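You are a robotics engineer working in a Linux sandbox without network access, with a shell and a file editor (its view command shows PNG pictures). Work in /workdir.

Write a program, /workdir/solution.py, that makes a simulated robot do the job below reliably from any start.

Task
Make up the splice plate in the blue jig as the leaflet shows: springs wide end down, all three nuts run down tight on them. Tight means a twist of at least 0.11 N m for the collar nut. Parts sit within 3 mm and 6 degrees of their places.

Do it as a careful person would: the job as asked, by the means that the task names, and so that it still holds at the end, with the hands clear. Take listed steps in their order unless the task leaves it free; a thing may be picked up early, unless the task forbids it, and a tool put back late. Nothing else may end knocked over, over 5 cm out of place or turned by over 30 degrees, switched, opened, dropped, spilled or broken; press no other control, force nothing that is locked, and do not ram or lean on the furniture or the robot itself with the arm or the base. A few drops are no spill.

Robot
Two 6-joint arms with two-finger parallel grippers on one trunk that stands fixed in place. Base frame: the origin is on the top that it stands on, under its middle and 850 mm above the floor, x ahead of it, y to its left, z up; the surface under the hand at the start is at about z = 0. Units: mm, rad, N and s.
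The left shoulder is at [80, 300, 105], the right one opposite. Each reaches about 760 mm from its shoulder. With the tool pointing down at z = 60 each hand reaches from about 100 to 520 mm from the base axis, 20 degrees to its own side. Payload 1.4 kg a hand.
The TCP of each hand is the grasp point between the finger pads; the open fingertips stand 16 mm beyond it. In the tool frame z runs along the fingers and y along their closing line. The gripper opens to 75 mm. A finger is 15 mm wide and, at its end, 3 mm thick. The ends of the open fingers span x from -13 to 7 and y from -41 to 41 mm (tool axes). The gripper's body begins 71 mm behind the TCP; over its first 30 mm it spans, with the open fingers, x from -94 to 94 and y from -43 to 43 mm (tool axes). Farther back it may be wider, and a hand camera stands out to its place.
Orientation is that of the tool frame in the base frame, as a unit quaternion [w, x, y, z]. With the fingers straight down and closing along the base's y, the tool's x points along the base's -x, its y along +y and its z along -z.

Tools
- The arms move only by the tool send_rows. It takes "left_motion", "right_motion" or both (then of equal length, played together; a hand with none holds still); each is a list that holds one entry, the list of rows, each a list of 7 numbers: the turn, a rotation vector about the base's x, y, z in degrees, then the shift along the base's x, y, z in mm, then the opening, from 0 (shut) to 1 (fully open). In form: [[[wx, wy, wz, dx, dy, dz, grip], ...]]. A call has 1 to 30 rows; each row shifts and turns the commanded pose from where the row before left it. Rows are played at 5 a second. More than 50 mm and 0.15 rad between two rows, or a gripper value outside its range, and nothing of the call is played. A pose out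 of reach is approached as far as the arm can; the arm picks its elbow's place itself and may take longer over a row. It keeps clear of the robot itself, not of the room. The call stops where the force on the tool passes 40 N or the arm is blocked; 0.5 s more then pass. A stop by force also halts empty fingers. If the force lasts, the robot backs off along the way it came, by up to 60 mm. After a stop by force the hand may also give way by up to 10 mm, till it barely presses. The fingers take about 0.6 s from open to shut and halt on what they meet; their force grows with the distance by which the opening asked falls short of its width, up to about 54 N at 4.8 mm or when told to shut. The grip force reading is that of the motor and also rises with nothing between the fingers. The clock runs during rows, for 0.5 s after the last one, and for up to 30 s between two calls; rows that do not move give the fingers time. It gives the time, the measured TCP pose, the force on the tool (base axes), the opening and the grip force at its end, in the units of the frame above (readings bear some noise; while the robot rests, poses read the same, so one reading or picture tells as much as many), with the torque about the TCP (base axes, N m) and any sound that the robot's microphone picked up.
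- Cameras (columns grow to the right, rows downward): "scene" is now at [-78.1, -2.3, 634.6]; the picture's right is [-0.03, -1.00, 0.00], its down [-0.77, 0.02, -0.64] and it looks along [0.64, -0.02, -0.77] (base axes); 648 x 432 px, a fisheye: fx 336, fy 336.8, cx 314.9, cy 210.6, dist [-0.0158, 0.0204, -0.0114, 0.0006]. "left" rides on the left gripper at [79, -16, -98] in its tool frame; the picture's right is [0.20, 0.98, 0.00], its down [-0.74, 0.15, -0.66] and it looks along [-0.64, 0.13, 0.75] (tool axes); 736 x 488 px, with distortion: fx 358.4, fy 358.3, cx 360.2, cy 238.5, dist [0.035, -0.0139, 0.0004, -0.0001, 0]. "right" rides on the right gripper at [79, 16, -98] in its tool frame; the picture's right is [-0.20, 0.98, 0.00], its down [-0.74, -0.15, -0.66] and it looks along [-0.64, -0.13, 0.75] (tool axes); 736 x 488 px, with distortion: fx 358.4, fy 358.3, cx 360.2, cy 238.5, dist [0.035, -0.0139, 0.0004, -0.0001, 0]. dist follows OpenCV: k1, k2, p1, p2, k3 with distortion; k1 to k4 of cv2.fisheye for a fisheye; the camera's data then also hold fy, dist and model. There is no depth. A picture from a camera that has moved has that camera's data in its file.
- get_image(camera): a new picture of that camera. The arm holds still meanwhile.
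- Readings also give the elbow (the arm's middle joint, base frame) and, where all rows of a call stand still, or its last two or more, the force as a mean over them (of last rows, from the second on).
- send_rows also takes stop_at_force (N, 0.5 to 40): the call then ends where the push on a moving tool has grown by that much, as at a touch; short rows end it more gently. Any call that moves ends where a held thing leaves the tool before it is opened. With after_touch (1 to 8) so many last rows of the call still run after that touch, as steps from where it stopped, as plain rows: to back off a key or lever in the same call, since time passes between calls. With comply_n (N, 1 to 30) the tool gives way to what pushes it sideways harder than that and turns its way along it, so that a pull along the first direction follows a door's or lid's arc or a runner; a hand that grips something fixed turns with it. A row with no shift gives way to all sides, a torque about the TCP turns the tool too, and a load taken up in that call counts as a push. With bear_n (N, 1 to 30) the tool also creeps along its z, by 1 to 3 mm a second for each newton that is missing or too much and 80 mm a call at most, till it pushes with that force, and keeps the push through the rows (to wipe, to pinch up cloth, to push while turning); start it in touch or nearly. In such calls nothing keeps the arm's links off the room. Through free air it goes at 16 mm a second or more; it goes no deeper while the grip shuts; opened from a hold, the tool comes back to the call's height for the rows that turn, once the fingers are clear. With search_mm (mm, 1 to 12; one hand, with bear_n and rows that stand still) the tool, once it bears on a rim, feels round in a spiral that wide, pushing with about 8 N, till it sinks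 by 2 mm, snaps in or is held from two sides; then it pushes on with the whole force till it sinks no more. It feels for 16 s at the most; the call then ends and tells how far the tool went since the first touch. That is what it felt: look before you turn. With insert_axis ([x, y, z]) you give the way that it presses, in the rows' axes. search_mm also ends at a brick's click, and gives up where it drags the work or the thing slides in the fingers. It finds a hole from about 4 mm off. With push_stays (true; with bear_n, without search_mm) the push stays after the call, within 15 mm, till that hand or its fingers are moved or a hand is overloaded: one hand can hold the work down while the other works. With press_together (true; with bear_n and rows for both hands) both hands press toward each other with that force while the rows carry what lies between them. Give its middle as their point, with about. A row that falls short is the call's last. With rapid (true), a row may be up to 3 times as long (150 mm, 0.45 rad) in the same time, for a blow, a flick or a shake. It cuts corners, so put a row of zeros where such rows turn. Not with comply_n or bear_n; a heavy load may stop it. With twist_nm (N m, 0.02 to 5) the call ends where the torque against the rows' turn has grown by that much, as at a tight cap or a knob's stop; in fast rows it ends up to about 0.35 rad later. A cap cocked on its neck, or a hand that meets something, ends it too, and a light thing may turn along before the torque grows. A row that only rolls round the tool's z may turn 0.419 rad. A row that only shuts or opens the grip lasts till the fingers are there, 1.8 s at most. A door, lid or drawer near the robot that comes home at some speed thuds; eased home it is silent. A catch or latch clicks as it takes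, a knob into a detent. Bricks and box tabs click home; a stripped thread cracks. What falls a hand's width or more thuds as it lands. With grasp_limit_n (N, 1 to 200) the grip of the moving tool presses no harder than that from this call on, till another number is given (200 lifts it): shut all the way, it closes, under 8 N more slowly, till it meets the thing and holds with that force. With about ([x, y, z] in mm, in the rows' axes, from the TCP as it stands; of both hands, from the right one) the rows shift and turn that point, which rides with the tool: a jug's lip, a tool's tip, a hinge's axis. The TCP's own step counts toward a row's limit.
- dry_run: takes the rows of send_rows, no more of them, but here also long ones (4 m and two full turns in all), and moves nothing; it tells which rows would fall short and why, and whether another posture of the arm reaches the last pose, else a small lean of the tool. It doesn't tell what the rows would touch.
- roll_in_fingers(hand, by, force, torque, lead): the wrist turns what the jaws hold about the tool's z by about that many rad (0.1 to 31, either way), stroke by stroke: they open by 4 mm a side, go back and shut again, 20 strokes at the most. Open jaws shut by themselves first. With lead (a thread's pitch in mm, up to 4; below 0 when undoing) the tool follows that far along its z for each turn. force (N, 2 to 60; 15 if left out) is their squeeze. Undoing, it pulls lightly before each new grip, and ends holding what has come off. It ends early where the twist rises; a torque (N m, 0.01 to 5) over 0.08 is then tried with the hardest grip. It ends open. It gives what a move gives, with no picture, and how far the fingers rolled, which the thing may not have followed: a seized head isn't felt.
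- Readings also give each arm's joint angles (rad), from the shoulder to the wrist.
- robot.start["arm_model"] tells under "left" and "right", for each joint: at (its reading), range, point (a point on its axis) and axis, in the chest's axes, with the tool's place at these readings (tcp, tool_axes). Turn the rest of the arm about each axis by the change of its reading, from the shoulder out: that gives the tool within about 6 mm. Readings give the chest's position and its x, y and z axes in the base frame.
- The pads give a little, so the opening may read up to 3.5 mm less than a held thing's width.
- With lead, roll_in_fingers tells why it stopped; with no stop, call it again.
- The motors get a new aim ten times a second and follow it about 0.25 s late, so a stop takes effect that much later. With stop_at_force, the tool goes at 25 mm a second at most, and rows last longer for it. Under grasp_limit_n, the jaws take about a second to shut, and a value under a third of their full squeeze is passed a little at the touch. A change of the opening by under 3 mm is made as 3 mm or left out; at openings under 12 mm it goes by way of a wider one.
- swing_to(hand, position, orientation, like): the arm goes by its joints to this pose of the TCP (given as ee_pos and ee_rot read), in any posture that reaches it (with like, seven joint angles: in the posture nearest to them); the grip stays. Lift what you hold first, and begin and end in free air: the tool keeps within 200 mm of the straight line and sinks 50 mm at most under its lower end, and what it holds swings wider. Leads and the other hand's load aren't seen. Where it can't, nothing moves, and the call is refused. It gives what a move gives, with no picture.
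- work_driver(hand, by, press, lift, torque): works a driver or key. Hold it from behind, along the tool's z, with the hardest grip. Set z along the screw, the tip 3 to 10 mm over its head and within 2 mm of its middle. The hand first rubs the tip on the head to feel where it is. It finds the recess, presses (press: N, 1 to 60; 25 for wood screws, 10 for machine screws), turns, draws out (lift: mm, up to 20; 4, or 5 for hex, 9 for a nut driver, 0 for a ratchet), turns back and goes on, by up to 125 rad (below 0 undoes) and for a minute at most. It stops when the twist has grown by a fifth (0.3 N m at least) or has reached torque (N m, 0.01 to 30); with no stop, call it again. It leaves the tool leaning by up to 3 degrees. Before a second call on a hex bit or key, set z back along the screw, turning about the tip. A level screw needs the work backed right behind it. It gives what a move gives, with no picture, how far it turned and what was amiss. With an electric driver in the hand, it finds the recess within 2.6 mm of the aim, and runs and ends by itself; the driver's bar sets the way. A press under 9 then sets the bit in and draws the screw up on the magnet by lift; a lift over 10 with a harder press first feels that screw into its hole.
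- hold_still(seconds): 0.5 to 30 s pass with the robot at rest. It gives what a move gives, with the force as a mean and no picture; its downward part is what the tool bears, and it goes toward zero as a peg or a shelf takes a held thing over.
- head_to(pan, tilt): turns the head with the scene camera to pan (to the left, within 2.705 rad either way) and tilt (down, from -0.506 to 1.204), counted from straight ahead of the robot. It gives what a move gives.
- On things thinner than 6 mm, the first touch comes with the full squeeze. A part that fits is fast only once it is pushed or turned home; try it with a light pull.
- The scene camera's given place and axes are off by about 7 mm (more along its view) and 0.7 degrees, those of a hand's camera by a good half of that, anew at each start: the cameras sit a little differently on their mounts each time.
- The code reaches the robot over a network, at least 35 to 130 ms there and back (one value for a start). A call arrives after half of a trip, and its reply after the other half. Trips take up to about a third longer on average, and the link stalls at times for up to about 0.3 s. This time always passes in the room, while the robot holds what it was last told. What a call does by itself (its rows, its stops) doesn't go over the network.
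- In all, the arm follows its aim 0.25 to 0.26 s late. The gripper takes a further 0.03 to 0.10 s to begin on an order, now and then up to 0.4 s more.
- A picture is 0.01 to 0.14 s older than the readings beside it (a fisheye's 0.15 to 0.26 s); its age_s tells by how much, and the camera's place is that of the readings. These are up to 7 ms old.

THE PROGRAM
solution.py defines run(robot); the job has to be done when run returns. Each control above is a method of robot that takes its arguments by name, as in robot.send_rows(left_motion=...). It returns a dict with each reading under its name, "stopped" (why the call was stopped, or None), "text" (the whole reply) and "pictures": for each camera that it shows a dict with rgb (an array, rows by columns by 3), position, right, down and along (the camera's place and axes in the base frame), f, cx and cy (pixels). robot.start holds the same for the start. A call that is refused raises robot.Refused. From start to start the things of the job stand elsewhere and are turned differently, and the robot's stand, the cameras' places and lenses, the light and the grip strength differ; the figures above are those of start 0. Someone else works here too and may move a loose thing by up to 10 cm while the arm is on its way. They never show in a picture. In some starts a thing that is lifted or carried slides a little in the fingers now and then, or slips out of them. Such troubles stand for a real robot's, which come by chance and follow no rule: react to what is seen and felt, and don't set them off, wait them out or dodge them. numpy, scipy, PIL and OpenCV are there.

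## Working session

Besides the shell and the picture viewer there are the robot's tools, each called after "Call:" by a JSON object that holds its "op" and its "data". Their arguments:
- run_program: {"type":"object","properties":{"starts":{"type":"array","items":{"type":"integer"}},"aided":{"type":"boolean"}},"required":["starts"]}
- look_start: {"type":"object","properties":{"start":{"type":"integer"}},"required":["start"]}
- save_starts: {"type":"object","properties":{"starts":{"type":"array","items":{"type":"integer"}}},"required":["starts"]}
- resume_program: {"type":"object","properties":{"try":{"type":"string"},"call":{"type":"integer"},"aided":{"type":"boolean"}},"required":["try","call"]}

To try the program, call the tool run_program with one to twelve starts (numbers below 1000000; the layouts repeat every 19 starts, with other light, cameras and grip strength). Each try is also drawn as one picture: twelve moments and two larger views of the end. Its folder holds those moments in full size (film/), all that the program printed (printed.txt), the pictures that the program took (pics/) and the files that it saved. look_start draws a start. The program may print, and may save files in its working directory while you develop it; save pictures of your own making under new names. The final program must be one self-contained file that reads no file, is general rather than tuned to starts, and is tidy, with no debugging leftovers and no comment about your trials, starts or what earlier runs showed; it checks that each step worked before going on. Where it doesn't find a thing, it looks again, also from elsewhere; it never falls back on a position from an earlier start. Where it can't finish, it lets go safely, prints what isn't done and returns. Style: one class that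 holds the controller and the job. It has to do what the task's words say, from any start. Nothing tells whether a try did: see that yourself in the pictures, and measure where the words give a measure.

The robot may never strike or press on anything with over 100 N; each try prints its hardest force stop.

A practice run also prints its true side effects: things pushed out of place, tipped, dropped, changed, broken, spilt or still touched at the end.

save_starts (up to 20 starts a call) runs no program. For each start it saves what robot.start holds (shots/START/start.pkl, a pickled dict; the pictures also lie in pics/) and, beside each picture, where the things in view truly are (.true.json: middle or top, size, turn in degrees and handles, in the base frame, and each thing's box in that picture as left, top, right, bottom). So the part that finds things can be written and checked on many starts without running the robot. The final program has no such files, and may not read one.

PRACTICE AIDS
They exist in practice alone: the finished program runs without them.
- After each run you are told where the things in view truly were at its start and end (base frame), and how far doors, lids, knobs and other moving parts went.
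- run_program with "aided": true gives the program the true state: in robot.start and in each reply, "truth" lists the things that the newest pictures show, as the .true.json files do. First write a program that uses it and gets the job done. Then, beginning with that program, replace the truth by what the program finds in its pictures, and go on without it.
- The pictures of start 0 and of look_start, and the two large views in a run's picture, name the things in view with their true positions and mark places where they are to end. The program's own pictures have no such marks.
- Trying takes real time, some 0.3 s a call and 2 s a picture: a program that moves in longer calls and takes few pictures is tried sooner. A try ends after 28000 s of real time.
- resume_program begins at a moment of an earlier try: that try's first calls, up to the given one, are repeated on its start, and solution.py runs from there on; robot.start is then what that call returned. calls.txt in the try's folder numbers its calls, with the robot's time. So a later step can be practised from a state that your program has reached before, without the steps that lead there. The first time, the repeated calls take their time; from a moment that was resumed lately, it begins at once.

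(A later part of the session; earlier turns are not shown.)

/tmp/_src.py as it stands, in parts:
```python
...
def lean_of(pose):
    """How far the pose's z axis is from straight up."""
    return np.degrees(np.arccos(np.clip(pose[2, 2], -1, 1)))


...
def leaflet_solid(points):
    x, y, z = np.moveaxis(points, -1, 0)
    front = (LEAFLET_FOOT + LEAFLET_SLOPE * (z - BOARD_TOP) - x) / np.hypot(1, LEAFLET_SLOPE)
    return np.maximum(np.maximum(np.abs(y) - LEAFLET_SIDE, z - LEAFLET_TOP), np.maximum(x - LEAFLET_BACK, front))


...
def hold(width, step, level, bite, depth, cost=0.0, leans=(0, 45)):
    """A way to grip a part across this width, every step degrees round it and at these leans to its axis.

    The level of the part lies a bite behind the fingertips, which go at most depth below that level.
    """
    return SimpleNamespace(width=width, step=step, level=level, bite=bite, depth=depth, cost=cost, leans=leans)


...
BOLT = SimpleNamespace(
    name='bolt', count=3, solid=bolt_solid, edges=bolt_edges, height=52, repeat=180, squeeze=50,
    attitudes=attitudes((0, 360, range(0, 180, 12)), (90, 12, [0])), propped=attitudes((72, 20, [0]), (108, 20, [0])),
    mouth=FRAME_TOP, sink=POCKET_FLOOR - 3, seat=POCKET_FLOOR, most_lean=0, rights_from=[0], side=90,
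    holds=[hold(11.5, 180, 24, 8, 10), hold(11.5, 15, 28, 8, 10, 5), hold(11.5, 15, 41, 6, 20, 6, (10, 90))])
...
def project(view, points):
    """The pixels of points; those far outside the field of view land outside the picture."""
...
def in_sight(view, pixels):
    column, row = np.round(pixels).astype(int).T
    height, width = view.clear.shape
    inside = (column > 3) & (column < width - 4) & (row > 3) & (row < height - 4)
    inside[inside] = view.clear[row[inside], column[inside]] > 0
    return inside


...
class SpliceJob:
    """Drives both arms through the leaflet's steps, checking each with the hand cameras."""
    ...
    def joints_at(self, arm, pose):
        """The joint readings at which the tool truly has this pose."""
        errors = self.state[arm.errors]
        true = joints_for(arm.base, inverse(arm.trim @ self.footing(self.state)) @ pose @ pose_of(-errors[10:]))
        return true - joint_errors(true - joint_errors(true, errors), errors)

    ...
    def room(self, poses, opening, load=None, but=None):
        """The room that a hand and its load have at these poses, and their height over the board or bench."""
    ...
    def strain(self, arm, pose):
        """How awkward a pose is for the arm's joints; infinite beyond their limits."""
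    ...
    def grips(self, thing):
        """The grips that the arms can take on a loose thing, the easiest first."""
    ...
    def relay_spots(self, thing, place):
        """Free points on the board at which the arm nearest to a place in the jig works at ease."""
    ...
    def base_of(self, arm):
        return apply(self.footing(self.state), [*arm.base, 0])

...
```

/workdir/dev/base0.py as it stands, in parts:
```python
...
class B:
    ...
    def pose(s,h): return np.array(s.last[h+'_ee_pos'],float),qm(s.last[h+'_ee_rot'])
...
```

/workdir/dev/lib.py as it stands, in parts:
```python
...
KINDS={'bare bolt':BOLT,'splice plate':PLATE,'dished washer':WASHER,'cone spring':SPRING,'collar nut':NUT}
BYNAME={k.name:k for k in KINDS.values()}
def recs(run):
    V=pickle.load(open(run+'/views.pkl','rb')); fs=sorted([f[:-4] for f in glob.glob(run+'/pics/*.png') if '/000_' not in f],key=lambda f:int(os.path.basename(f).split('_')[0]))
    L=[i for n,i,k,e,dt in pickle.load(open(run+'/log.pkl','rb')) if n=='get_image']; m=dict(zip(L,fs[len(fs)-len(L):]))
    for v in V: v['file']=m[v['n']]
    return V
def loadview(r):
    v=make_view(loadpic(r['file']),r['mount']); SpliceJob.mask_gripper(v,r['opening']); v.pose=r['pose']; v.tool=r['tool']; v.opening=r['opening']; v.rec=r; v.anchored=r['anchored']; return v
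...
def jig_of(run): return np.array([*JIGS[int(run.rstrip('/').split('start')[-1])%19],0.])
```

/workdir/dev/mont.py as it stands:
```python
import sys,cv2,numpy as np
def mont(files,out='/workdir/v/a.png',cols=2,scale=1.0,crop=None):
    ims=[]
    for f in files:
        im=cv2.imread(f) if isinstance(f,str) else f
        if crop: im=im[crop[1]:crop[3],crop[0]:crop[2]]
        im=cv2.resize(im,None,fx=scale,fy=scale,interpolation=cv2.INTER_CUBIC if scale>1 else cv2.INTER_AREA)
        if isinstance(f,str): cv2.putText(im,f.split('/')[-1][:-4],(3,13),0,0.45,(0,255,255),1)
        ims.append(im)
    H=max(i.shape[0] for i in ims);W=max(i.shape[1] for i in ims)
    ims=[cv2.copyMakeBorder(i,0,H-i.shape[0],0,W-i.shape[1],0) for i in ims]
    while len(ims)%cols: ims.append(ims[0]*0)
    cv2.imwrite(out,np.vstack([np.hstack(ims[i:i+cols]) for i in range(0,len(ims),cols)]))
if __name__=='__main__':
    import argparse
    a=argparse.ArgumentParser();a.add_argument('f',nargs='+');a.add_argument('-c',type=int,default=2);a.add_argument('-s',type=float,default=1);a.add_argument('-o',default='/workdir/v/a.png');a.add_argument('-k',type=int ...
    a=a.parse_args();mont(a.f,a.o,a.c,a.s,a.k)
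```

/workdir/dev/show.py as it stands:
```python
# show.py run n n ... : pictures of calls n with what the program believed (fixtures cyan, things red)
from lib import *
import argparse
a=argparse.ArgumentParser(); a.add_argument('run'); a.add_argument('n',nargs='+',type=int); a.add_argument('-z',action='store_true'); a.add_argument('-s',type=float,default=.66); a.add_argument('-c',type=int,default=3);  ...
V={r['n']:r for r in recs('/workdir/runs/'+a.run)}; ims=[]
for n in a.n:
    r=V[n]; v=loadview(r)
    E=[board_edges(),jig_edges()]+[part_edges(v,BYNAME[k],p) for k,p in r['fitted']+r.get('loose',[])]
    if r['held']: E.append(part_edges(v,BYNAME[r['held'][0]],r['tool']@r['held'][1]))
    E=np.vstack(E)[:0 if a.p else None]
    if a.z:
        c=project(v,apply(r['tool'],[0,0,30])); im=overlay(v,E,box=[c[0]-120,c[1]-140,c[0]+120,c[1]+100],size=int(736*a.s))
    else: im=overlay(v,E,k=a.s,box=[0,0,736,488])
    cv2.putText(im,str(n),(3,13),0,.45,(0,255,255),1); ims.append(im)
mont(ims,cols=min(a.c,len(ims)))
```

```bash
cd /workdir; for s in 20 30 32; do echo == $s; grep -v "^ *[0-9]* t[0-9]*  \(adv\|load\|seat\|let go\|width\)" runs/013_start$s/dev.txt | cut -c1-170 | head -60 | grep -v "note.*\(washer\|spring\|nut\)"; done
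```

```text
== 20
  14 t25 calibrated left True
  23 t47 calibrated right True
  23 t47 search None ['bolt', 'plate', 'washer', 'spring', 'nut']
  26 t55  note 0.78 plate [ -1.4 292.9  28.8] lean 0.5 yaw 90 | true [  0. 293.  27.] tilt 0 yaw -90.0
  30 t62  note 0.59 bolt [189.1 452.9   5.9] lean 91.9 yaw 113 | true [188. 452.   6.] tilt 90 yaw -67.0
  32 t68  note 0.55 bolt [178.5 259.6  37.9] lean 0.1 yaw 20 | true [177. 260.  38.] tilt 0 yaw 21.0
  34 t76  note 0.53 bolt [ 72.1 -40.7  38. ] lean 0.1 yaw 94 | true [ 71. -40.  38.] tilt 0 yaw -85.0
  36 t79  note 0.58 bolt [ 72.4 -40.1  38.2] lean 0.1 yaw 94 | true [ 71. -40.  38.] tilt 0 yaw -85.0
  41 t93 searched; missing []
CHECKPOINT bolt100 42
  42 t97 ATTEMPT bolt 100.0 cpu 20
  42 t97  plan bolt 100.0 None
  45 t104  locate 0.64 bolt [188.6 452.5   6.7] lean 92.3 yaw 113 | true [188. 452.   6.] tilt 90 yaw -67.0
  45 t104  plan bolt 100.0 None
  47 t107  locate 0.46 bolt [187.7 451.9   6.9] lean 92.0 yaw 114 | true [188. 452.   6.] tilt 90 yaw -67.0
  47 t107  plan bolt 100.0 None
  47 t107 TROUBLE RuntimeError('the bolt cannot be gripped where it lies') ['attempt', 'approach']
  50 t112 ATTEMPT bolt 100.0 cpu 22
  50 t112  plan bolt 100.0 ('left', 'lean', 40, 'lvl', 28, 'bite', 8, 'open', 30.5, 'relay')
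  53 t120  locate 0.55 bolt [178.2 253.1  37.7] lean 0.1 yaw 21 | true [177. 260.  38.] tilt 0 yaw 21.0
  53 t120  plan bolt 100.0 ('left', 'lean', 45, 'lvl', 28, 'bite', 8, 'open', 30.5, 'relay')
  55 t123  locate 0.50 bolt [178.  252.4  38.1] lean 0.1 yaw 21 | true [177. 260.  38.] tilt 0 yaw 21.0
  76 t150 ATTEMPT bolt 100.0 cpu 25
  76 t150  plan bolt 100.0 ('left', 'lean', 0, 'lvl', 28, 'bite', 8, 'open', 30.5, 'direct')
  78 t155  locate 0.66 bolt [192.7 273.4  37.9] lean 0.3 yaw 119 | true [192. 273.  38.] tilt 0 yaw 120.0
  78 t155  plan bolt 100.0 ('left', 'lean', 0, 'lvl', 28, 'bite', 8, 'open', 30.5, 'direct')
  80 t158  locate 0.66 bolt [192.7 273.3  37.8] lean 0.3 yaw 119 | true [192. 273.  38.] tilt 0 yaw 120.0
 111 t188 FITTED bolt 100.0 [('bolt', [0, 100, 52], 0, 91)]
CHECKPOINT bolt0 112
 112 t190 ATTEMPT bolt 0.0 cpu 27
 112 t190  plan bolt 0.0 ('left', 'lean', 0, 'lvl', 24, 'bite', 8, 'open', 30.5, 'direct')
 114 t193  locate 0.59 bolt [ 71.  -40.5  38.4] lean 0.3 yaw 94 | true [ 71. -40.  38.] tilt 0 yaw -85.0
 114 t193  plan bolt 0.0 ('left', 'lean', 0, 'lvl', 24, 'bite', 8, 'open', 30.5, 'direct')
 116 t195  locate 0.57 bolt [ 71.2 -40.6  38.2] lean 0.4 yaw 94 | true [ 71. -40.  38.] tilt 0 yaw -85.0
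 199 t268 FITTED bolt 0.0 [('bolt', [0, 0, 52], 0, -89)]
CHECKPOINT bolt-100 200
 200 t269 ATTEMPT bolt -100.0 cpu 29
 200 t269  plan bolt -100.0 None
 203 t277  locate 0.64 bolt [188.3 452.2   7. ] lean 92.7 yaw 113 | true [188. 452.   6.] tilt 90 yaw -67.0
 203 t277  plan bolt -100.0 None
 205 t281  locate 0.48 bolt [189.4 449.1   7.4] lean 94.0 yaw 112 | true [188. 452.   6.] tilt 90 yaw -67.0
 205 t281  plan bolt -100.0 None
 205 t281 TROUBLE RuntimeError('the bolt cannot be gripped where it lies') ['attempt', 'approach']
 208 t286 ATTEMPT bolt -100.0 cpu 31
 208 t286  plan bolt -100.0 None
 210 t289  locate 0.62 bolt [187.7 452.    7.5] lean 93.0 yaw 113 | true [188. 452.   6.] tilt 90 yaw -67.0
 210 t289  plan bolt -100.0 None
 212 t292  locate 0.47 bolt [189.2 448.4   8.2] lean 93.6 yaw 112 | true [188. 452.   6.] tilt 90 yaw -67.0
 212 t292  plan bolt -100.0 None
 212 t292 TROUBLE RuntimeError('the bolt cannot be gripped where it lies') ['attempt', 'approach']
 215 t297 ATTEMPT bolt -100.0 cpu 32
== 30
  14 t24 calibrated left True
  22 t42 calibrated right True
  22 t42 search None ['bolt', 'plate', 'washer', 'spring', 'nut']
  25 t50  note 0.66 plate [ -1.2 292.4  28.3] lean 0.4 yaw 90 | true [  0. 293.  27.] tilt 0 yaw -90.0
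  25 t50  note 0.41 bolt [-68.4 221.4  38.3] lean 0.1 yaw 123 | true [-69. 221.  38.] tilt 0 yaw -57.0
  29 t58  note 0.35 bolt [194.2 284.7  37.8] lean 0.2 yaw 25 | true [192. 285.  38.] tilt 0 yaw -154.0
  31 t61  note 0.42 bolt [193.6 284.8  37.9] lean 0.1 yaw 24 | true [192. 285.  38.] tilt 0 yaw -154.0
  31 t61  note 0.49 bolt [164.6 480.    5.9] lean 90.6 yaw 178 | true [164. 478.   6.] tilt 90 yaw -3.0
  44 t87 searched; missing ['bolt']
CHECKPOINT bolt100 45
  45 t88 ATTEMPT bolt 100.0 cpu 12
  45 t88  plan bolt 100.0 None
  48 t95  locate 0.46 bolt [165.3 479.5   5.3] lean 88.3 yaw 179 | true [164. 478.   6.] tilt 90 yaw -3.0
  48 t95  plan bolt 100.0 None
  50 t98  locate 0.49 bolt [163.7 480.5   4.9] lean 87.7 yaw 177 | true [164. 478.   6.] tilt 90 yaw -3.0
  50 t98  plan bolt 100.0 None
  50 t98 TROUBLE RuntimeError('the bolt cannot be gripped where it lies') ['attempt', 'approach']
  53 t102 ATTEMPT bolt 100.0 cpu 14
  53 t102  plan bolt 100.0 ('left', 'lean', 5, 'lvl', 24, 'bite', 8, 'open', 30.5, 'relay')
  55 t105  locate 0.43 bolt [192.2 284.5  37.8] lean 1.2 yaw 25 | true [192. 285.  38.] tilt 0 yaw -154.0
  55 t105  plan bolt 100.0 ('left', 'lean', 5, 'lvl', 24, 'bite', 8, 'open', 30.5, 'relay')
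  57 t107  locate 0.42 bolt [192.8 284.7  36.6] lean 0.3 yaw 25 | true [192. 285.  38.] tilt 0 yaw -154.0
  81 t132 ATTEMPT bolt 100.0 cpu 16
  81 t132  plan bolt 100.0 ('left', 'lean', 5, 'lvl', 24, 'bite', 8, 'open', 30.5, 'relay')
  83 t134  locate 0.49 bolt [194.5 269.9  38. ] lean 0.0 yaw -3 | true [194. 270.  38.] tilt 0 yaw 179.0
  83 t134  plan bolt 100.0 ('left', 'lean', 5, 'lvl', 24, 'bite', 8, 'open', 30.5, 'relay')
  85 t136  locate 0.48 bolt [194.7 269.3  37.2] lean 0.5 yaw 178 | true [194. 270.  38.] tilt 0 yaw 179.0
 114 t164 ATTEMPT bolt 100.0 cpu 18
 114 t164  plan bolt 100.0 ('left', 'lean', 5, 'lvl', 24, 'bite', 8, 'open', 30.5, 'relay')
 116 t165  locate 0.46 bolt [190.1 270.8  36. ] lean 0.5 yaw 2 | true [189. 271.  38.] tilt 0 yaw -176.0
 116 t165  plan bolt 100.0 ('left', 'lean', 5, 'lvl', 24, 'bite', 8, 'open', 30.5, 'relay')
 118 t167  locate 0.46 bolt [190.6 271.7  35.7] lean 0.4 yaw 4 | true [189. 271.  38.] tilt 0 yaw -176.0
 147 t195 ATTEMPT bolt 100.0 cpu 20
 147 t195  plan bolt 100.0 ('left', 'lean', 5, 'lvl', 24, 'bite', 8, 'open', 30.5, 'relay')
 149 t196  locate 0.49 bolt [193.2 270.4  37.1] lean 0.4 yaw -1 | true [192. 271.  38.] tilt 0 yaw -180.0
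 149 t196  plan bolt 100.0 ('left', 'lean', 5, 'lvl', 24, 'bite', 8, 'open', 30.5, 'relay')
 151 t198  locate 0.48 bolt [193.5 270.1  36.6] lean 0.3 yaw -1 | true [192. 271.  38.] tilt 0 yaw -180.0
 178 t224 ATTEMPT bolt 100.0 cpu 22
 178 t224  plan bolt 100.0 ('left', 'lean', 5, 'lvl', 24, 'bite', 8, 'open', 30.5, 'relay')
 180 t226  locate 0.50 bolt [192.  270.2  37.2] lean 0.0 yaw -180 | true [191. 271.  38.] tilt 0 yaw -178.0
 180 t226  plan bolt 100.0 ('left', 'lean', 5, 'lvl', 24, 'bite', 8, 'open', 30.5, 'relay')
 182 t228  locate 0.50 bolt [191.9 270.3  37.2] lean 0.4 yaw -179 | true [191. 271.  38.] tilt 0 yaw -178.0
 211 t256 ATTEMPT bolt 100.0 cpu 24
 211 t256  plan bolt 100.0 ('left', 'lean', 5, 'lvl', 24, 'bite', 8, 'open', 30.5, 'relay')
 213 t257  locate 0.49 bolt [189.5 270.6  36.7] lean 0.4 yaw -180 | true [189. 270.  38.] tilt 0 yaw -179.0
 213 t257  plan bolt 100.0 ('left', 'lean', 5, 'lvl', 24, 'bite', 8, 'open', 30.5, 'relay')
 215 t259  locate 0.49 bolt [190.2 270.4  36.3] lean 0.4 yaw -0 | true [189. 270.  38.] tilt 0 yaw -179.0
 242 t286 ATTEMPT bolt 100.0 cpu 27
 242 t286  plan bolt 100.0 ('left', 'lean', 5, 'lvl', 24, 'bite', 8, 'open', 30.5, 'relay')
 244 t287  locate 0.51 bolt [188.9 269.9  37.3] lean 0.3 yaw 1 | true [188. 270.  38.] tilt 0 yaw -179.0
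 244 t287  plan bolt 100.0 ('left', 'lean', 5, 'lvl', 24, 'bite', 8, 'open', 30.5, 'relay')
== 32
  14 t26 calibrated left True
  23 t46 calibrated right True
  23 t46 search None ['bolt', 'plate', 'washer', 'spring', 'nut']
  25 t50  note 0.75 plate [ -0.7 292.1  28.4] lean 0.4 yaw 90 | true [  0. 293.  27.] tilt 0 yaw -90.0
  27 t54  note 0.58 bolt [-63.  347.   37.7] lean 1.6 yaw 41 | true [-63. 343.  38.] tilt 0 yaw 45.0
  31 t67  note 0.52 bolt [213.9 279.2  37.8] lean 0.2 yaw 164 | true [212. 279.  38.] tilt 0 yaw -12.0
  31 t67  note 0.51 bolt [165.  466.7   6.1] lean 88.9 yaw -175 | true [162. 466.   6.] tilt 90 yaw 5.0
  31 t67  note 0.38 bolt [ 97.9 393.2  25.6] lean 108.0 yaw -0 | true [162. 466.   6.] tilt 90 yaw 5.0
  33 t73  note 0.63 bolt [213.3 279.1  37.8] lean 0.4 yaw 167 | true [212. 279.  38.] tilt 0 yaw -12.0
  33 t73  note 0.55 bolt [163.3 466.8   6.1] lean 88.8 yaw -174 | true [162. 466.   6.] tilt 90 yaw 5.0
  42 t96 searched; missing []
CHECKPOINT bolt100 43
  43 t98 ATTEMPT bolt 100.0 cpu 18
  43 t98  plan bolt 100.0 None
  46 t103  locate 0.63 bolt [164.9 466.5   5.3] lean 89.8 yaw -175 | true [162. 466.   6.] tilt 90 yaw 5.0
  46 t103  plan bolt 100.0 None
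  48 t105  locate 0.61 bolt [165.1 466.7   5.6] lean 89.0 yaw -175 | true [162. 466.   6.] tilt 90 yaw 5.0
  48 t105  plan bolt 100.0 None
  48 t105 TROUBLE RuntimeError('the bolt cannot be gripped where it lies') ['attempt', 'approach']
  51 t110 ATTEMPT bolt 100.0 cpu 19
  51 t110  plan bolt 100.0 ('left', 'lean', 0, 'lvl', 28, 'bite', 8, 'open', 30.5, 'direct')
   SHORT 52 left hand out of reach, approached as far as the arm can: row 10 (row 10: the arm would meet the robot's body; short by 4.0 mm and 0.0 rad)
  53 t113  locate 0.68 bolt [-63.1 345.   38.2] lean 1.1 yaw 44 | true [-63. 343.  38.] tilt 0 yaw 45.0
  53 t113  plan bolt 100.0 ('left', 'lean', 0, 'lvl', 28, 'bite', 8, 'open', 30.5, 'direct')
  55 t115  locate 0.60 bolt [-63.3 345.6  37.3] lean 0.6 yaw 45 | true [-63. 343.  38.] tilt 0 yaw 45.0
  87 t148 FITTED bolt 100.0 [('bolt', [0, 100, 52], 0, -89)]
CHECKPOINT bolt0 88
  88 t149 ATTEMPT bolt 0.0 cpu 20
  88 t149  plan bolt 0.0 ('left', 'lean', 0, 'lvl', 28, 'bite', 8, 'open', 30.5, 'direct')
  90 t153  locate 0.63 bolt [212.8 278.1  37.5] lean 0.6 yaw 167 | true [212. 279.  38.] tilt 0 yaw -12.0
  90 t153  plan bolt 0.0 ('left', 'lean', 0, 'lvl', 28, 'bite', 8, 'open', 30.5, 'direct')
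  92 t155  locate 0.58 bolt [212.9 277.9  37.3] lean 0.5 yaw 168 | true [212. 279.  38.] tilt 0 yaw -12.0
 125 t190 FITTED bolt 0.0 [('bolt', [0, 0, 52], 0, -88)]
CHECKPOINT bolt-100 126
 126 t191 ATTEMPT bolt -100.0 cpu 22
 126 t191  plan bolt -100.0 ('left', 'lean', 90, 'lvl', 41, 'bite', 6, 'open', 30.5, 'relay')
 128 t197  locate 0.36 bolt [ 99.  398.2  26.2] lean 106.2 yaw 1 | true [162. 466.   6.] tilt 90 yaw 5.0
 128 t197  plan bolt -100.0 ('left', 'lean', 90, 'lvl', 41, 'bite', 6, 'open', 30.5, 'relay')
 130 t201  locate 0.35 bolt [ 99.4 398.2  27. ] lean 109.2 yaw 1 | true [162. 466.   6.] tilt 90 yaw 5.0
 136 t207 TROUBLE RuntimeError('the fingers closed badly on the bolt') ['attempt', 'take', 'take']
 139 t212 ATTEMPT bolt -100.0 cpu 27
 139 t212  plan bolt -100.0 None
 142 t220  locate 0.62 bolt [163.8 466.5   5.9] lean 89.8 yaw -175 | true [162. 466.   6.] tilt 90 yaw 5.0
 142 t220  plan bolt -100.0 None
 144 t221  locate 0.63 bolt [164.1 466.6   5.4] lean 89.9 yaw -175 | true [162. 466.   6.] tilt 90 yaw 5.0
 144 t221  plan bolt -100.0 None
 144 t221 TROUBLE RuntimeError('the bolt cannot be gripped where it lies') ['attempt', 'approach']
 147 t226 ATTEMPT bolt -100.0 cpu 28
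 147 t226  plan bolt -100.0 ('left', 'lean', 90, 'lvl', 41, 'bite', 6, 'open', 30.5, 'relay')
 150 t235  locate 0.36 bolt [ 99.3 395.9  28.2] lean 112.4 yaw -0 | true [162. 466.   6.] tilt 90 yaw 5.0
 150 t235  plan bolt -100.0 ('left', 'lean', 90, 'lvl', 41, 'bite', 6, 'open', 30.5, 'relay')
```

```bash
cd /workdir/dev; export OMP_NUM_THREADS=1 OPENBLAS_NUM_THREADS=1
cat > ck.py <<'E'
from lib import *
class Un(pickle.Unpickler):
    def persistent_load(s,n): return BYNAME[n]
def load(run,tag):
    job=SpliceJob.__new__(SpliceJob); job.__dict__.update(Un(open(f'/workdir/runs/{run}/ck_{tag}.pkl','rb')).load()); return job
E
python show.py 013_start20 45 -s .6 -p; cp ../v/a.png /tmp/a1.png; python show.py 013_start30 48 -s .6 -p; cp ../v/a.png /tmp/a2.png; python show.py 013_start32 46 -s .6 -p; cp ../v/a.png /tmp/a3.png; python show.py 013_start32 128 -s .6; cp ../v/a.png /tmp/a4.png
python - <<'E'
import cv2,numpy as np
I=[cv2.imread(f'/tmp/a{i}.png') for i in range(1,5)]
cv2.imwrite('/workdir/v/a.png',np.vstack([np.hstack(I[:2]),np.hstack(I[2:])]))
E
python - <<'E'
from ck import *
for run in ('013_start20','013_start30','013_start32'):
    job=load(run,'bolt100')
    t=[t for t in job.loose if t.kind is BOLT and 85<lean_of(t.pose)<95][0]
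    print(run,'origin',t.pose[:3,3],'axis',t.pose[:3,2],'base',job.base_of(job.arms[0]), 'errs',job.state[job.arms[0].errors])
    G=job.grips(t); ok=[]
    for g in G:
        if g.arm.side!='left': continue
        p=t.pose@g.pose; s=job.strain(g.arm,p); r=job.room([p],g.opening,but=t)
        ok.append((s,g.yaw,g.lean,g.hold.level,g.opening,np.round(r,1),np.degrees(job.joints_at(g.arm,p)).round(0),p[:3,2].round(2)))
    print(len(ok))
    for o in [o for o in ok if o[0]<np.inf and o[4]>30][:14]: print('  ',*o)
    print([ (round(c,1),s[:2]) for c,s in job.relay_spots(t,100)][:8])
E
```

```text
013_start20 origin [165.21 442.76   6.74] axis [ 0.92  0.39 -0.03] base [-206.54  201.4     0.  ] errs [ 0.51 -0.19  0.34  3.    1.6  -0.14  0.39  0.14  0.21 -0.1  -0.66  0.19 -0.34]
140
[(np.float64(1.4), array([190., 360.])), (np.float64(1.9), array([190., 330.])), (np.float64(3.3), array([190., 390.])), (np.float64(11.1), array([-66., 390.])), (np.float64(11.3), array([-66., 360.])), (np.float64(11.4), array([-66., 330.])), (np.float64(11.7), array([-66., 300.])), (np.float64(14.5), array([-66.,  90.]))]
013_start30 origin [163.68 454.     6.2 ] axis [ 0.03  1.   -0.01] base [-230.79  151.34    0.  ] errs [-1.78 -0.15 -0.86 -1.87 -0.02 -2.47  0.9   0.1   0.01 -0.04 -0.24 -0.22 -0.06]
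156
[(np.float64(11.0), array([-66., 390.])), (np.float64(11.2), array([-66., 360.])), (np.float64(11.3), array([ -20., -180.])), (np.float64(11.4), array([-66., 330.])), (np.float64(11.5), array([ -66., -180.])), (np.float64(11.7), array([-66., 300.])), (np.float64(12.2), array([ -66., -210.])), (np.float64(14.6), array([-66.,  90.]))]
013_start32 origin [165.93 440.95   5.56] axis [-0.1   0.99  0.02] base [-160.65  303.66    0.  ] errs [-0.63  0.08  0.03  1.76  0.67 -0.63  0.54  0.09  0.71  0.05 -0.7  -0.08 -0.56]
156
   1.4283173766040766 89.01909140512971 -90 41 30.5 [-13.1   0.4] [ 22.  22.  90.  53.  -2. 107.] [-0.    0.02 -1.  ]
   0.0 269.0190914051297 90 41 30.5 [-29.3   0.3] [ 35.  28.  80.  56.  -2. -61.] [-0.    0.02 -1.  ]
   2.6460643906725134 89.01909140512971 -85 41 30.5 [-20.6  -0. ] [ 25.  23.  87.  55.   3. 109.] [ 0.01 -0.07 -1.  ]
   0.0 269.0190914051297 85 41 30.5 [-34.1   0.2] [ 37.  31.  77.  59.   3. -59.] [ 0.01 -0.07 -1.  ]
   3.9305101791613595 89.01909140512971 -80 41 30.5 [-29.3  -0.1] [ 27.  24.  85.  59.   8. 112.] [ 0.02 -0.15 -0.99]
   0.0 269.0190914051297 80 41 30.5 [-40.3   0. ] [ 38.  33.  74.  62.   7. -57.] [ 0.02 -0.15 -0.99]
   5.2920740717270744 89.01909140512971 -75 41 30.5 [-38.4  -0.1] [ 30.  26.  82.  62.  12. 115.] [ 0.02 -0.24 -0.97]
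   0.0 269.0190914051297 75 41 30.5 [-49.6  -0.1] [ 40.  36.  71.  65.  11. -55.] [ 0.02 -0.24 -0.97]
   0.0 269.0190914051297 70 41 30.5 [-59.1  -0.1] [ 42.  40.  67.  69.  14. -52.] [ 0.03 -0.32 -0.95]
   0.0 269.0190914051297 65 41 30.5 [-69.1  -0.1] [ 43.  43.  63.  73.  18. -50.] [ 0.04 -0.4  -0.92]
   0.0 269.0190914051297 60 41 30.5 [-79.2  -0.1] [ 45.  47.  59.  77.  22. -47.] [ 0.05 -0.48 -0.88]
   0.0 269.0190914051297 55 41 30.5 [-89.5  -0.1] [ 46.  51.  55.  81.  25. -45.] [ 0.06 -0.55 -0.83]
   5.3509212154217405 269.0190914051297 50 41 30.5 [-89.8  -0.1] [ 47.  55.  51.  86.  28. -42.] [ 0.06 -0.62 -0.78]
   0.1246143754233211 104.01909140512971 -90 41 30.5 [-25.5  -4.1] [ 21.  35.  71.  73.  -6. 104.] [-0.26 -0.01 -0.97]
[(np.float64(0.9), array([190., 390.])), (np.float64(1.4), array([190., 360.])), (np.float64(7.3), array([190., 330.])), (np.float64(13.7), array([-66., 150.])), (np.float64(14.1), array([-66., 120.])), (np.float64(14.5), array([-66.,  90.])), (np.float64(14.9), array([-66.,  60.])), (np.float64(15.3), array([-66.,  30.]))]
```

View /workdir/v/a.png

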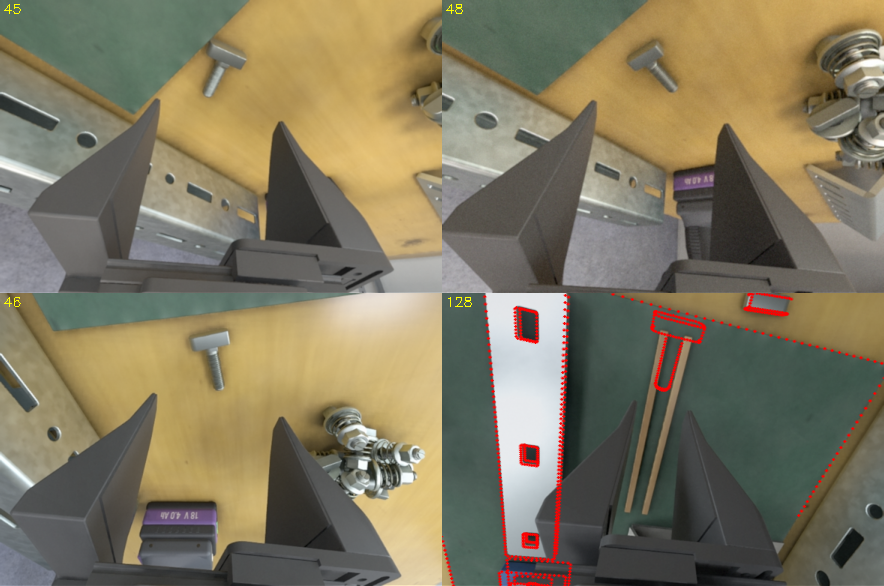

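```bash
cd /workdir/dev; export OMP_NUM_THREADS=1 OPENBLAS_NUM_THREADS=1
python - <<'E'
from lib import *
for run in ['013_start20','013_start30','013_start32','013_start19','013_start24']:
    J=jig_of(run); seen={}
    for name,n,k,e,_ in pickle.load(open(f'/workdir/runs/{run}/log.pkl','rb'))[:60]:
        for t in e.get('truth',[]):
            if t['name'] not in KINDS: seen[(t['name'],tuple(np.round(np.array(t.get('centre',t.get('top')))-J)))]=t
    print(run)
    for (n,c),t in sorted(seen.items()): print('   ',n,[int(x) for x in c],t.get('size'),t.get('yaw'),t.get('foot_top_z'))
E
```

```text
013_start20
    bolt jig [0, 0, 24] [270.0, 72.0, 24.0] -90.0 [12.0, 36.0]
    flange nut [-32, 576, 33] None None None
    flange nut [34, 541, 40] None None None
    flange nut [367, 252, 129] None None None
    green kit board [95, 0, 12] [850.0, 390.0, 24.0] -90.0 [0.0, 24.0]
    hammer bolt [-37, 618, 23] [34.0, 12.0, 52.0] 92.0 [0.0, 46.0]
    hammer bolt [14, 576, 23] [34.0, 12.0, 52.0] 161.0 [0.0, 46.0]
    hammer bolt [34, 541, 26] [34.0, 12.0, 52.0] -33.0 [0.0, 52.0]
    hammer bolt [367, 252, 115] [34.0, 12.0, 52.0] -89.0 [89.0, 141.0]
    leaflet [193, 0, 145] [420.0, 193.0, 265.0] -90.0 [12.0, 277.0]
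    marker pen [50, -640, 9] [135.0, 20.0, 18.0] -65.0 [0.0, 18.0]
    ring spanner [-34, -653, 4] [230.0, 29.0, 9.0] -78.0 [-2.0, 9.0]
    short bracket [190, -680, 6] [70.0, 84.0, 84.0] -20.0 [-54.0, 65.0]
    slotted rail [365, 392, 50] [582.0, 100.0, 100.0] -89.0 [0.0, 100.0]
    slotted rail [370, -191, 50] [582.0, 100.0, 100.0] -90.0 [0.0, 100.0]
    sprung washer [-44, 618, 15] None None None
    sprung washer [34, 541, 14] None None None
    sprung washer [53, 590, 36] None None None
    sprung washer [367, 252, 111] None None None
013_start30
    bolt jig [0, 0, 24] [270.0, 72.0, 24.0] -90.0 [12.0, 36.0]
    deep socket [131, 739, 195] None None None
    flange nut [34, 541, 40] None None None
    flange nut [58, -865, 126] None None None
    flange nut [367, 252, 129] None None None
    green kit board [95, 0, 12] [850.0, 390.0, 24.0] -90.0 [0.0, 24.0]
    hammer bolt [34, 541, 26] [34.0, 12.0, 52.0] -33.0 [0.0, 52.0]
    hammer bolt [367, 252, 115] [34.0, 12.0, 52.0] -89.0 [89.0, 141.0]
    leaflet [193, 0, 145] [420.0, 193.0, 265.0] -90.0 [12.0, 277.0]
    marker pen [50, -640, 9] [135.0, 20.0, 18.0] -65.0 [0.0, 18.0]
    ring spanner [-34, -653, 4] [230.0, 29.0, 9.0] -78.0 [-2.0, 9.0]
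    short bracket [190, -680, 6] [70.0, 84.0, 84.0] -20.0 [-54.0, 65.0]
    slotted rail [365, 392, 50] [582.0, 100.0, 100.0] -89.0 [0.0, 100.0]
    slotted rail [370, -191, 50] [582.0, 100.0, 100.0] -90.0 [0.0, 100.0]
    sprung washer [34, 541, 14] None None None
    sprung washer [367, 252, 111] None None None
013_start32
    bolt jig [0, 0, 24] [270.0, 72.0, 24.0] -90.0 [12.0, 36.0]
    flange nut [-32, 576, 33] None None None
    flange nut [27, 585, 56] None None None
    flange nut [34, 541, 40] None None None
    green kit board [95, 0, 12] [850.0, 390.0, 24.0] -90.0 [0.0, 24.0]
    hammer bolt [-17, 647, 15] [34.0, 12.0, 52.0] 27.0 [-8.0, 38.0]
    hammer bolt [34, 541, 26] [34.0, 12.0, 52.0] -33.0 [0.0, 52.0]
    impact wrench [243, 729, 143] [68.0, 162.0, 168.0] 85.0 [59.0, 227.0]
    leaflet [193, 0, 145] [420.0, 193.0, 265.0] -90.0 [12.0, 277.0]
    marker pen [50, -640, 9] [135.0, 20.0, 18.0] -65.0 [0.0, 18.0]
    ring spanner [-34, -653, 4] [230.0, 29.0, 9.0] -78.0 [-2.0, 9.0]
    short bracket [190, -680, 6] [70.0, 84.0, 84.0] -20.0 [-54.0, 65.0]
    slotted rail [365, 392, 50] [582.0, 100.0, 100.0] -89.0 [0.0, 100.0]
    slotted rail [370, -191, 50] [582.0, 100.0, 100.0] -90.0 [0.0, 100.0]
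    sprung washer [34, 541, 14] None None None
    sprung washer [367, 252, 111] None None None
013_start19
    bolt jig [0, 0, 24] [270.0, 72.0, 24.0] -90.0 [12.0, 36.0]
    flange nut [-32, 576, 33] None None None
    flange nut [34, 541, 40] None None None
    green kit board [95, 0, 12] [850.0, 390.0, 24.0] -90.0 [0.0, 24.0]
    hammer bolt [-13, 597, 42] [34.0, 12.0, 52.0] -24.0 [20.0, 63.0]
    hammer bolt [34, 541, 26] [34.0, 12.0, 52.0] -33.0 [0.0, 52.0]
    leaflet [193, 0, 145] [420.0, 193.0, 265.0] -90.0 [12.0, 277.0]
    marker pen [50, -640, 9] [135.0, 20.0, 18.0] -65.0 [0.0, 18.0]
    ring spanner [-34, -653, 4] [230.0, 29.0, 9.0] -78.0 [-2.0, 9.0]
    short bracket [190, -680, 6] [70.0, 84.0, 84.0] -20.0 [-54.0, 65.0]
    slotted rail [365, 392, 50] [582.0, 100.0, 100.0] -89.0 [0.0, 100.0]
    sprung washer [-23, 592, 15] None None None
    sprung washer [34, 541, 14] None None None
013_start24
    bolt jig [0, 0, 24] [270.0, 72.0, 24.0] -90.0 [12.0, 36.0]
    flange nut [58, -865, 126] None None None
    flange nut [158, -865, 126] None None None
    green kit board [95, 0, 12] [850.0, 390.0, 24.0] -90.0 [0.0, 24.0]
    hammer bolt [58, -865, 112] [34.0, 12.0, 52.0] -90.0 [86.0, 138.0]
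    leaflet [193, 0, 145] [420.0, 193.0, 265.0] -90.0 [12.0, 277.0]
    long bracket [108, -881, 66] [160.0, 84.0, 84.0] -180.0 [24.0, 108.0]
    marker pen [50, -640, 9] [135.0, 20.0, 18.0] -65.0 [0.0, 18.0]
    rail offcut [58, -865, 50] [300.0, 100.0, 100.0] -180.0 [0.0, 100.0]
    ring spanner [-34, -653, 4] [230.0, 29.0, 9.0] -78.0 [-2.0, 9.0]
    slotted rail [370, -191, 50] [582.0, 100.0, 100.0] -90.0 [0.0, 100.0]
    sprung washer [58, -865, 111] None None None
    sprung washer [158, -865, 111] None None None
```

```bash
cd /workdir; for s in 24 37; do echo == $s; grep -v "^ *[0-9]* t[0-9]*  \(adv\|seat\|width\|note\)" runs/013_start$s/dev.txt | cut -c1-175 | awk '/CHECKPOINT/{c++} c>=1' | head -70 | grep -v "load 0.[4-9]"; done
```

```text
== 24
CHECKPOINT bolt100 42
  42 t89 ATTEMPT bolt 100.0 cpu 24
  42 t89  plan bolt 100.0 ('left', 'lean', 30, 'lvl', 24, 'bite', 8, 'open', 30.5, 'relay')
  44 t97  locate 0.55 bolt [-56.8 339.4  37.8] lean 0.1 yaw 66 | true [-57. 337.  38.] tilt 0 yaw -112.0
  44 t97  plan bolt 100.0 ('left', 'lean', 30, 'lvl', 24, 'bite', 8, 'open', 30.5, 'relay')
  46 t99  locate 0.56 bolt [-56.9 340.1  37.4] lean 0.2 yaw 67 | true [-57. 337.  38.] tilt 0 yaw -112.0
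  71 t128  let go bolt [  33.1 -181.6   41.7] lean 1.0 yaw -30 | true [  37. -186.   38.] tilt 0 yaw 149.0
  71 t128 ATTEMPT bolt 100.0 cpu 26
  71 t128  plan bolt 100.0 ('left', 'lean', 0, 'lvl', 24, 'bite', 8, 'open', 30.5, 'direct')
  73 t132  locate 0.59 bolt [  36.5 -185.2   40.5] lean 0.4 yaw 149 | true [  37. -186.   38.] tilt 0 yaw 149.0
  73 t132  plan bolt 100.0 ('left', 'lean', 0, 'lvl', 28, 'bite', 8, 'open', 30.5, 'direct')
  75 t134  locate 0.66 bolt [  37.  -185.1   40.2] lean 0.4 yaw 148 | true [  37. -186.   38.] tilt 0 yaw 149.0
  75 t134  plan bolt 100.0 ('left', 'lean', 0, 'lvl', 28, 'bite', 8, 'open', 30.5, 'direct')
  77 t136  locate 0.66 bolt [  38.1 -185.1   39.1] lean 0.4 yaw 149 | true [  37. -186.   38.] tilt 0 yaw 149.0
 110 t172  let go bolt [  0.2 100.5  53.4] lean 0.2 yaw -90 | true [  0. 100.  52.] tilt 0 yaw -90.0
 111 t172 FITTED bolt 100.0 [('bolt', [0, 100, 52], 0, -90)]
CHECKPOINT bolt0 112
 112 t173 ATTEMPT bolt 0.0 cpu 28
 112 t173  plan bolt 0.0 ('left', 'lean', 50, 'lvl', 41, 'bite', 6, 'open', 30.5, 'relay')
 114 t177  locate 0.48 bolt [165.4 331.6  37. ] lean 0.1 yaw 149 | true [161. 327.  38.] tilt 0 yaw -27.0
 114 t177  plan bolt 0.0 ('left', 'lean', 50, 'lvl', 41, 'bite', 6, 'open', 30.5, 'relay')
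 116 t180  locate 0.45 bolt [165.9 329.3  37.8] lean 0.0 yaw 154 | true [161. 327.  38.] tilt 0 yaw -27.0
 125 t189 TROUBLE RuntimeError('there is no free way for the left arm') ['attempt', 'lay_down', 'travel', 'route']
 127 t192  load 0.37 d [ 0.  0. -0. -0. -0. -0.] bolt [153.3 311.4 105.6] lean 1.1 yaw 155 | true [151. 310. 105.] tilt 1 yaw -27.0 jump [-0.7 -0.4 -1.7]
 129 t194  load 0.39 d [ 0. -0. -0.  0.  0.  0.] bolt [157.7 314.5  80.4] lean 1.1 yaw 154 | true [154. 313.  81.] tilt 3 yaw -27.0 jump [0.6 0.5 1.8]
   SHORT 130 left hand out of reach, approached as far as the arm can: row 3 (row 3: the arm is stretched; short by 7.0 mm and 0.0 rad)
 140 t206  let go bolt [169.3 335.9  64.5] lean 3.2 yaw 154 | true [162. 336.  38.] tilt 0 yaw -31.0
 140 t206 ATTEMPT bolt 0.0 cpu 32
 140 t206  plan bolt 0.0 ('left', 'lean', 50, 'lvl', 41, 'bite', 6, 'open', 30.5, 'relay')
 142 t208  locate 0.33 bolt [228.5 391.6  38.2] lean 2.4 yaw 38 | true [162. 336.  38.] tilt 0 yaw -31.0
 142 t208  plan bolt 0.0 None
 142 t208 TROUBLE RuntimeError('the bolt cannot be gripped where it lies') ['attempt', 'approach']
 142 t208 ATTEMPT bolt 0.0 cpu 33
 142 t208  plan bolt 0.0 ('left', 'lean', 0, 'lvl', 24, 'bite', 8, 'open', 30.5, 'direct')
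 144 t215  locate 0.61 bolt [-56.6 200.9  38.1] lean 0.2 yaw 152 | true [-56. 201.  38.] tilt 0 yaw 150.0
 144 t215  plan bolt 0.0 ('left', 'lean', 0, 'lvl', 24, 'bite', 8, 'open', 30.5, 'direct')
 146 t217  locate 0.60 bolt [-56.8 200.9  37.9] lean 0.5 yaw 152 | true [-56. 201.  38.] tilt 0 yaw 150.0
 158 t232  load 0.39 d [1. 0. 0. 0. 1. 1.] bolt [-2.2 -2.2 97.1] lean 0.6 yaw 89 | true [-2. -3. 97.] tilt 0 yaw 88.0 jump [-0.3  0.9 -0.1]
 179 t252  let go bolt [-0.2 -0.3 51.4] lean 0.1 yaw 90 | true [ 0.  0. 52.] tilt 0 yaw 88.0
 180 t252 FITTED bolt 0.0 [('bolt', [0, 0, 52], 0, 88)]
CHECKPOINT bolt-100 181
 181 t254 ATTEMPT bolt -100.0 cpu 35
 181 t254  plan bolt -100.0 None
 181 t254 TROUBLE RuntimeError('the bolt cannot be gripped where it lies') ['attempt', 'approach']
 181 t254 ATTEMPT bolt -100.0 cpu 36
 181 t254  plan bolt -100.0 ('left', 'lean', 50, 'lvl', 41, 'bite', 6, 'open', 30.5, 'relay')
 183 t261  locate 0.34 bolt [170.5 349.6  38.2] lean 0.1 yaw 60 | true [162. 336.  38.] tilt 0 yaw -31.0
 183 t261  plan bolt -100.0 ('left', 'lean', 50, 'lvl', 41, 'bite', 6, 'open', 30.5, 'relay')
 185 t264  locate 0.50 bolt [163.5 340.5  37.7] lean 0.1 yaw 146 | true [162. 336.  38.] tilt 0 yaw -31.0
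 193 t272 TROUBLE RuntimeError('there is no free way for the left arm') ['attempt', 'lay_down', 'travel', 'route']
 206 t287  let go bolt [167.7 345.5  57.6] lean 2.0 yaw 146 | true [164. 343.  38.] tilt 0 yaw -30.0
 206 t287 ATTEMPT bolt -100.0 cpu 39
 206 t287  plan bolt -100.0 ('left', 'lean', 50, 'lvl', 41, 'bite', 6, 'open', 30.5, 'relay')
 208 t289 TROUBLE RuntimeError('the bolt is no longer where it was seen') ['attempt', 'approach', 'locate', 'locate']
 208 t289 ATTEMPT bolt -100.0 cpu 43
 208 t289 search [168.28 346.25  31.63] []
 208 t289 searched; missing []
 208 t289  plan bolt -100.0 ('left', 'lean', 50, 'lvl', 41, 'bite', 6, 'open', 30.5, 'relay')
 210 t294  locate 0.50 bolt [168.  346.   37.3] lean 0.2 yaw 150 | true [164. 343.  38.] tilt 0 yaw -30.0
 210 t294  plan bolt -100.0 ('left', 'lean', 50, 'lvl', 41, 'bite', 6, 'open', 30.5, 'relay')
 212 t297  locate 0.48 bolt [169.3 347.6  37.3] lean 0.1 yaw 146 | true [164. 343.  38.] tilt 0 yaw -30.0
== 37
CHECKPOINT bolt100 45
  45 t99 ATTEMPT bolt 100.0 cpu 21
  45 t99  plan bolt 100.0 ('left', 'lean', 0, 'lvl', 24, 'bite', 8, 'open', 30.5, 'direct')
  48 t107  locate 0.63 bolt [-88.6 198.7  36.6] lean 0.5 yaw 109 | true [-88. 198.  38.] tilt 0 yaw -71.0
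  48 t107  plan bolt 100.0 ('left', 'lean', 0, 'lvl', 24, 'bite', 8, 'open', 30.5, 'direct')
  50 t109  locate 0.71 bolt [-88.9 199.   36.1] lean 0.8 yaw 110 | true [-88. 198.  38.] tilt 0 yaw -71.0
  62 t121  load 0.35 d [ -2.  -0.  -6.  -0. -13.   1.] bolt [-2.2 96.2 99.5] lean 12.8 yaw 89 | true [-3. 99. 96.] tilt 0 yaw -92.0 jump [0.  0.9 0. ]
  85 t145  let go bolt [  0.8 100.   52.2] lean 0.2 yaw 90 | true [  0. 100.  52.] tilt 0 yaw -92.0
  86 t145 FITTED bolt 100.0 [('bolt', [0, 100, 52], 0, -92)]
CHECKPOINT bolt0 87
  87 t146 ATTEMPT bolt 0.0 cpu 24
  87 t146  plan bolt 0.0 ('left', 'lean', 0, 'lvl', 28, 'bite', 8, 'open', 30.5, 'direct')
  90 t154  locate 0.66 bolt [ 66.  -41.4  38.7] lean 0.2 yaw 45 | true [ 66. -41.  38.] tilt 0 yaw 46.0
  90 t154  plan bolt 0.0 ('left', 'lean', 0, 'lvl', 28, 'bite', 8, 'open', 30.5, 'direct')
  92 t156  locate 0.58 bolt [ 65.9 -41.   39.2] lean 0.1 yaw 44 | true [ 66. -41.  38.] tilt 0 yaw 46.0
 179 t232 TROUBLE RuntimeError('the bolt does not go down to its seat') ['attempt', 'set_in']
 195 t251  let go bolt [ 65.3 -40.4  38.7] lean 0.3 yaw 44 | true [ 65. -40.  38.] tilt 0 yaw 46.0
 195 t251 ATTEMPT bolt 0.0 cpu 26
 195 t251  plan bolt 0.0 ('left', 'lean', 0, 'lvl', 28, 'bite', 8, 'open', 30.5, 'direct')
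 197 t253  locate 0.63 bolt [ 65.  -40.1  39. ] lean 0.1 yaw 46 | true [ 65. -40.  38.] tilt 0 yaw 46.0
 197 t253  plan bolt 0.0 ('left', 'lean', 0, 'lvl', 28, 'bite', 8, 'open', 30.5, 'direct')
 199 t255  locate 0.60 bolt [ 64.9 -39.8  39.4] lean 0.1 yaw 45 | true [ 65. -40.  38.] tilt 0 yaw 46.0
 234 t291  let go bolt [ 0.4 -0.1 50.9] lean 0.1 yaw 90 | true [ 0.  1. 52.] tilt 0 yaw 90.0
 235 t291 FITTED bolt 0.0 [('bolt', [0, 1, 52], 0, 90)]
CHECKPOINT bolt-100 236
 236 t292 ATTEMPT bolt -100.0 cpu 28
 236 t292 search None ['bolt']
 264 t344 searched; missing []
 264 t344  plan bolt -100.0 ('left', 'lean', 0, 'lvl', 24, 'bite', 8, 'open', 30.5, 'direct')
 266 t348 TROUBLE RuntimeError('the bolt is no longer where it was seen') ['attempt', 'approach', 'locate', 'locate']
   SHORT 268 left hand out of reach, approached as far as the arm can: row 4 (row 4: joint 4 at its end (1 is at the shoulder); short by 6.0 mm and 0.0 rad)
 269 t355 ATTEMPT bolt -100.0 cpu 40
 269 t355 search [107.28 380.81  11.94] ['bolt']
 281 t394 searched; missing []
 281 t394  plan bolt -100.0 ('left', 'lean', 50, 'lvl', 41, 'bite', 6, 'open', 22.5, 'relay')
 283 t415 TROUBLE RuntimeError('the bolt is no longer where it was seen') ['attempt', 'approach', 'locate', 'locate']
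 286 t422 ATTEMPT bolt -100.0 cpu 86
 286 t422 search [-16.2   66.04  42.16] []
 286 t422 searched; missing []
 286 t422  plan bolt -100.0 ('left', 'lean', 0, 'lvl', 28, 'bite', 8, 'open', 30.5, 'direct')
 288 t425 TROUBLE RuntimeError('the bolt is no longer where it was seen') ['attempt', 'approach', 'locate', 'locate']
 288 t425 ATTEMPT bolt -100.0 cpu 87
 288 t425 search [-7.55 23.98 27.03] []
 288 t425 searched; missing []
 288 t425  plan bolt -100.0 None
 290 t432  locate 0.53 bolt [ -2.9 -94.6  41.7] lean 92.3 yaw 0 | true [ 0.  1. 52.] tilt 0 yaw 90.0
 290 t432  plan bolt -100.0 None
 292 t435  locate 0.40 bolt [  -2.  -106.5   44.2] lean 112.7 yaw -180 | true [ 0.  1. 52.] tilt 0 yaw 90.0
 292 t435  plan bolt -100.0 None
 292 t435 TROUBLE RuntimeError('the bolt cannot be gripped where it lies') ['attempt', 'approach']
 292 t435 ATTEMPT bolt -100.0 cpu 89
 292 t435  plan bolt -100.0 None
 294 t439  locate 0.53 bolt [  -3.5 -101.    43.8] lean 111.4 yaw 176 | true [ 0.  1. 52.] tilt 0 yaw 90.0
 294 t439  plan bolt -100.0 None
 296 t443  locate 0.50 bolt [  -4.  -106.7   43.9] lean 109.3 yaw 178 | true [ 0.  1. 52.] tilt 0 yaw 90.0
 296 t443  plan bolt -100.0 None
 296 t443 TROUBLE RuntimeError('the bolt cannot be gripped where it lies') ['attempt', 'approach']
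 296 t443 ATTEMPT bolt -100.0 cpu 91
```

```bash
cd /workdir/dev; export OMP_NUM_THREADS=1 OPENBLAS_NUM_THREADS=1; grep "note.*bolt" ../runs/013_start37/dev.txt | cut -c1-140| head -20; python - <<'E'
from lib import *
V=recs('/workdir/runs/013_start37')
for r in V:
    if r['tag']=='inspect_point' and r['n']<282:
        v=loadview(r); p=project(v,np.array([144,235,38.])); 
        print(r['n'],r['side'],p.round(0),in_sight(v,p[None]),round(np.linalg.norm(v.pose[:3,3]-[144,235,38])),round(leaflet_solid(np.linspace([144,235,38.],v.pose[:3,3],30)).min()),end=' | ')
E
```

```text
  25 t51  note 0.58 bolt [-87.4 198.6  38. ] lean 0.2 yaw 109 | true [-88. 198.  38.] tilt 0 yaw -71.0
  33 t72  note 0.52 bolt [ 67.2 -41.1  37.9] lean 1.6 yaw 46 | true [ 66. -41.  38.] tilt 0 yaw 46.0
 264 t344  note 0.36 bolt [107.3 380.8  37.9] lean 0.0 yaw 92 | true [144. 235.  38.] tilt 0 yaw 177.0
 281 t394  note 0.44 bolt [-7.5 24.  53. ] lean 0.1 yaw -0 | true [ 0.  1. 52.] tilt 0 yaw 90.0
 281 t394  note 0.46 bolt [-16.1  92.   42.1] lean 90.1 yaw 180 | true [  0. 100.  52.] tilt 0 yaw -92.0
 281 t394  note 0.42 bolt [ -3.8 -88.9  41.9] lean 93.0 yaw -0 | true [ 0.  1. 52.] tilt 0 yaw 90.0
25 left [388. 288.] [ True] 411 9 | 27 left [109. 161.] [ True] 328 18 | 29 left [ -58. -209.] [False] 241 25 | 31 left [251. -59.] [False] 205 23 | 33 left [691. 197.] [ True] 375 4 | 35 left [1257.  -57.] [False] 444 5 | 38 right [608. 356.] [False] 740 -7 | 40 right [672. 298.] [False] 617 -13 | 42 right [1164.  171.] [False] 731 -14 | 44 right [1069.  148.] [False] 648 -17 | 238 left [387. 288.] [ True] 412 9 | 240 left [104. 156.] [ True] 328 18 | 242 left [ -59. -220.] [False] 242 25 | 244 left [256. -49.] [False] 203 23 | 246 left [687. 195.] [ True] 375 4 | 248 left [1241.  -49.] [False] 444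 5 | 251 right [607. 360.] [False] 737 -7 | 253 right [683. 299.] [False] 619 -13 | 255 right [1170.  174.] [False] 731 -14 | 257 right [1081.  152.] [False] 649 -17 | 260 left [295. 286.] [ True] 412 5 | 262 left [  63. -199.] [False] 240 14 | 264 left [ 418. -697.] [False] 187 25 | 271 left [112. -60.] [False] 247 25 | 273 left [ -34. -177.] [False] 246 25 | 275 left [249. -50.] [False] 208 23 | 277 left [117. 149.] [ True] 320 19 | 279 left [387. 292.] [ True] 416 9 | 281 left [666. 212.] [ True] 377 4 | 
```

```bash
cd /workdir/dev; export OMP_NUM_THREADS=1 OPENBLAS_NUM_THREADS=1; python show.py 013_start37 25 27 29 31 33 290 -s .62 -c 2 -p
```

```text
(no output)
```

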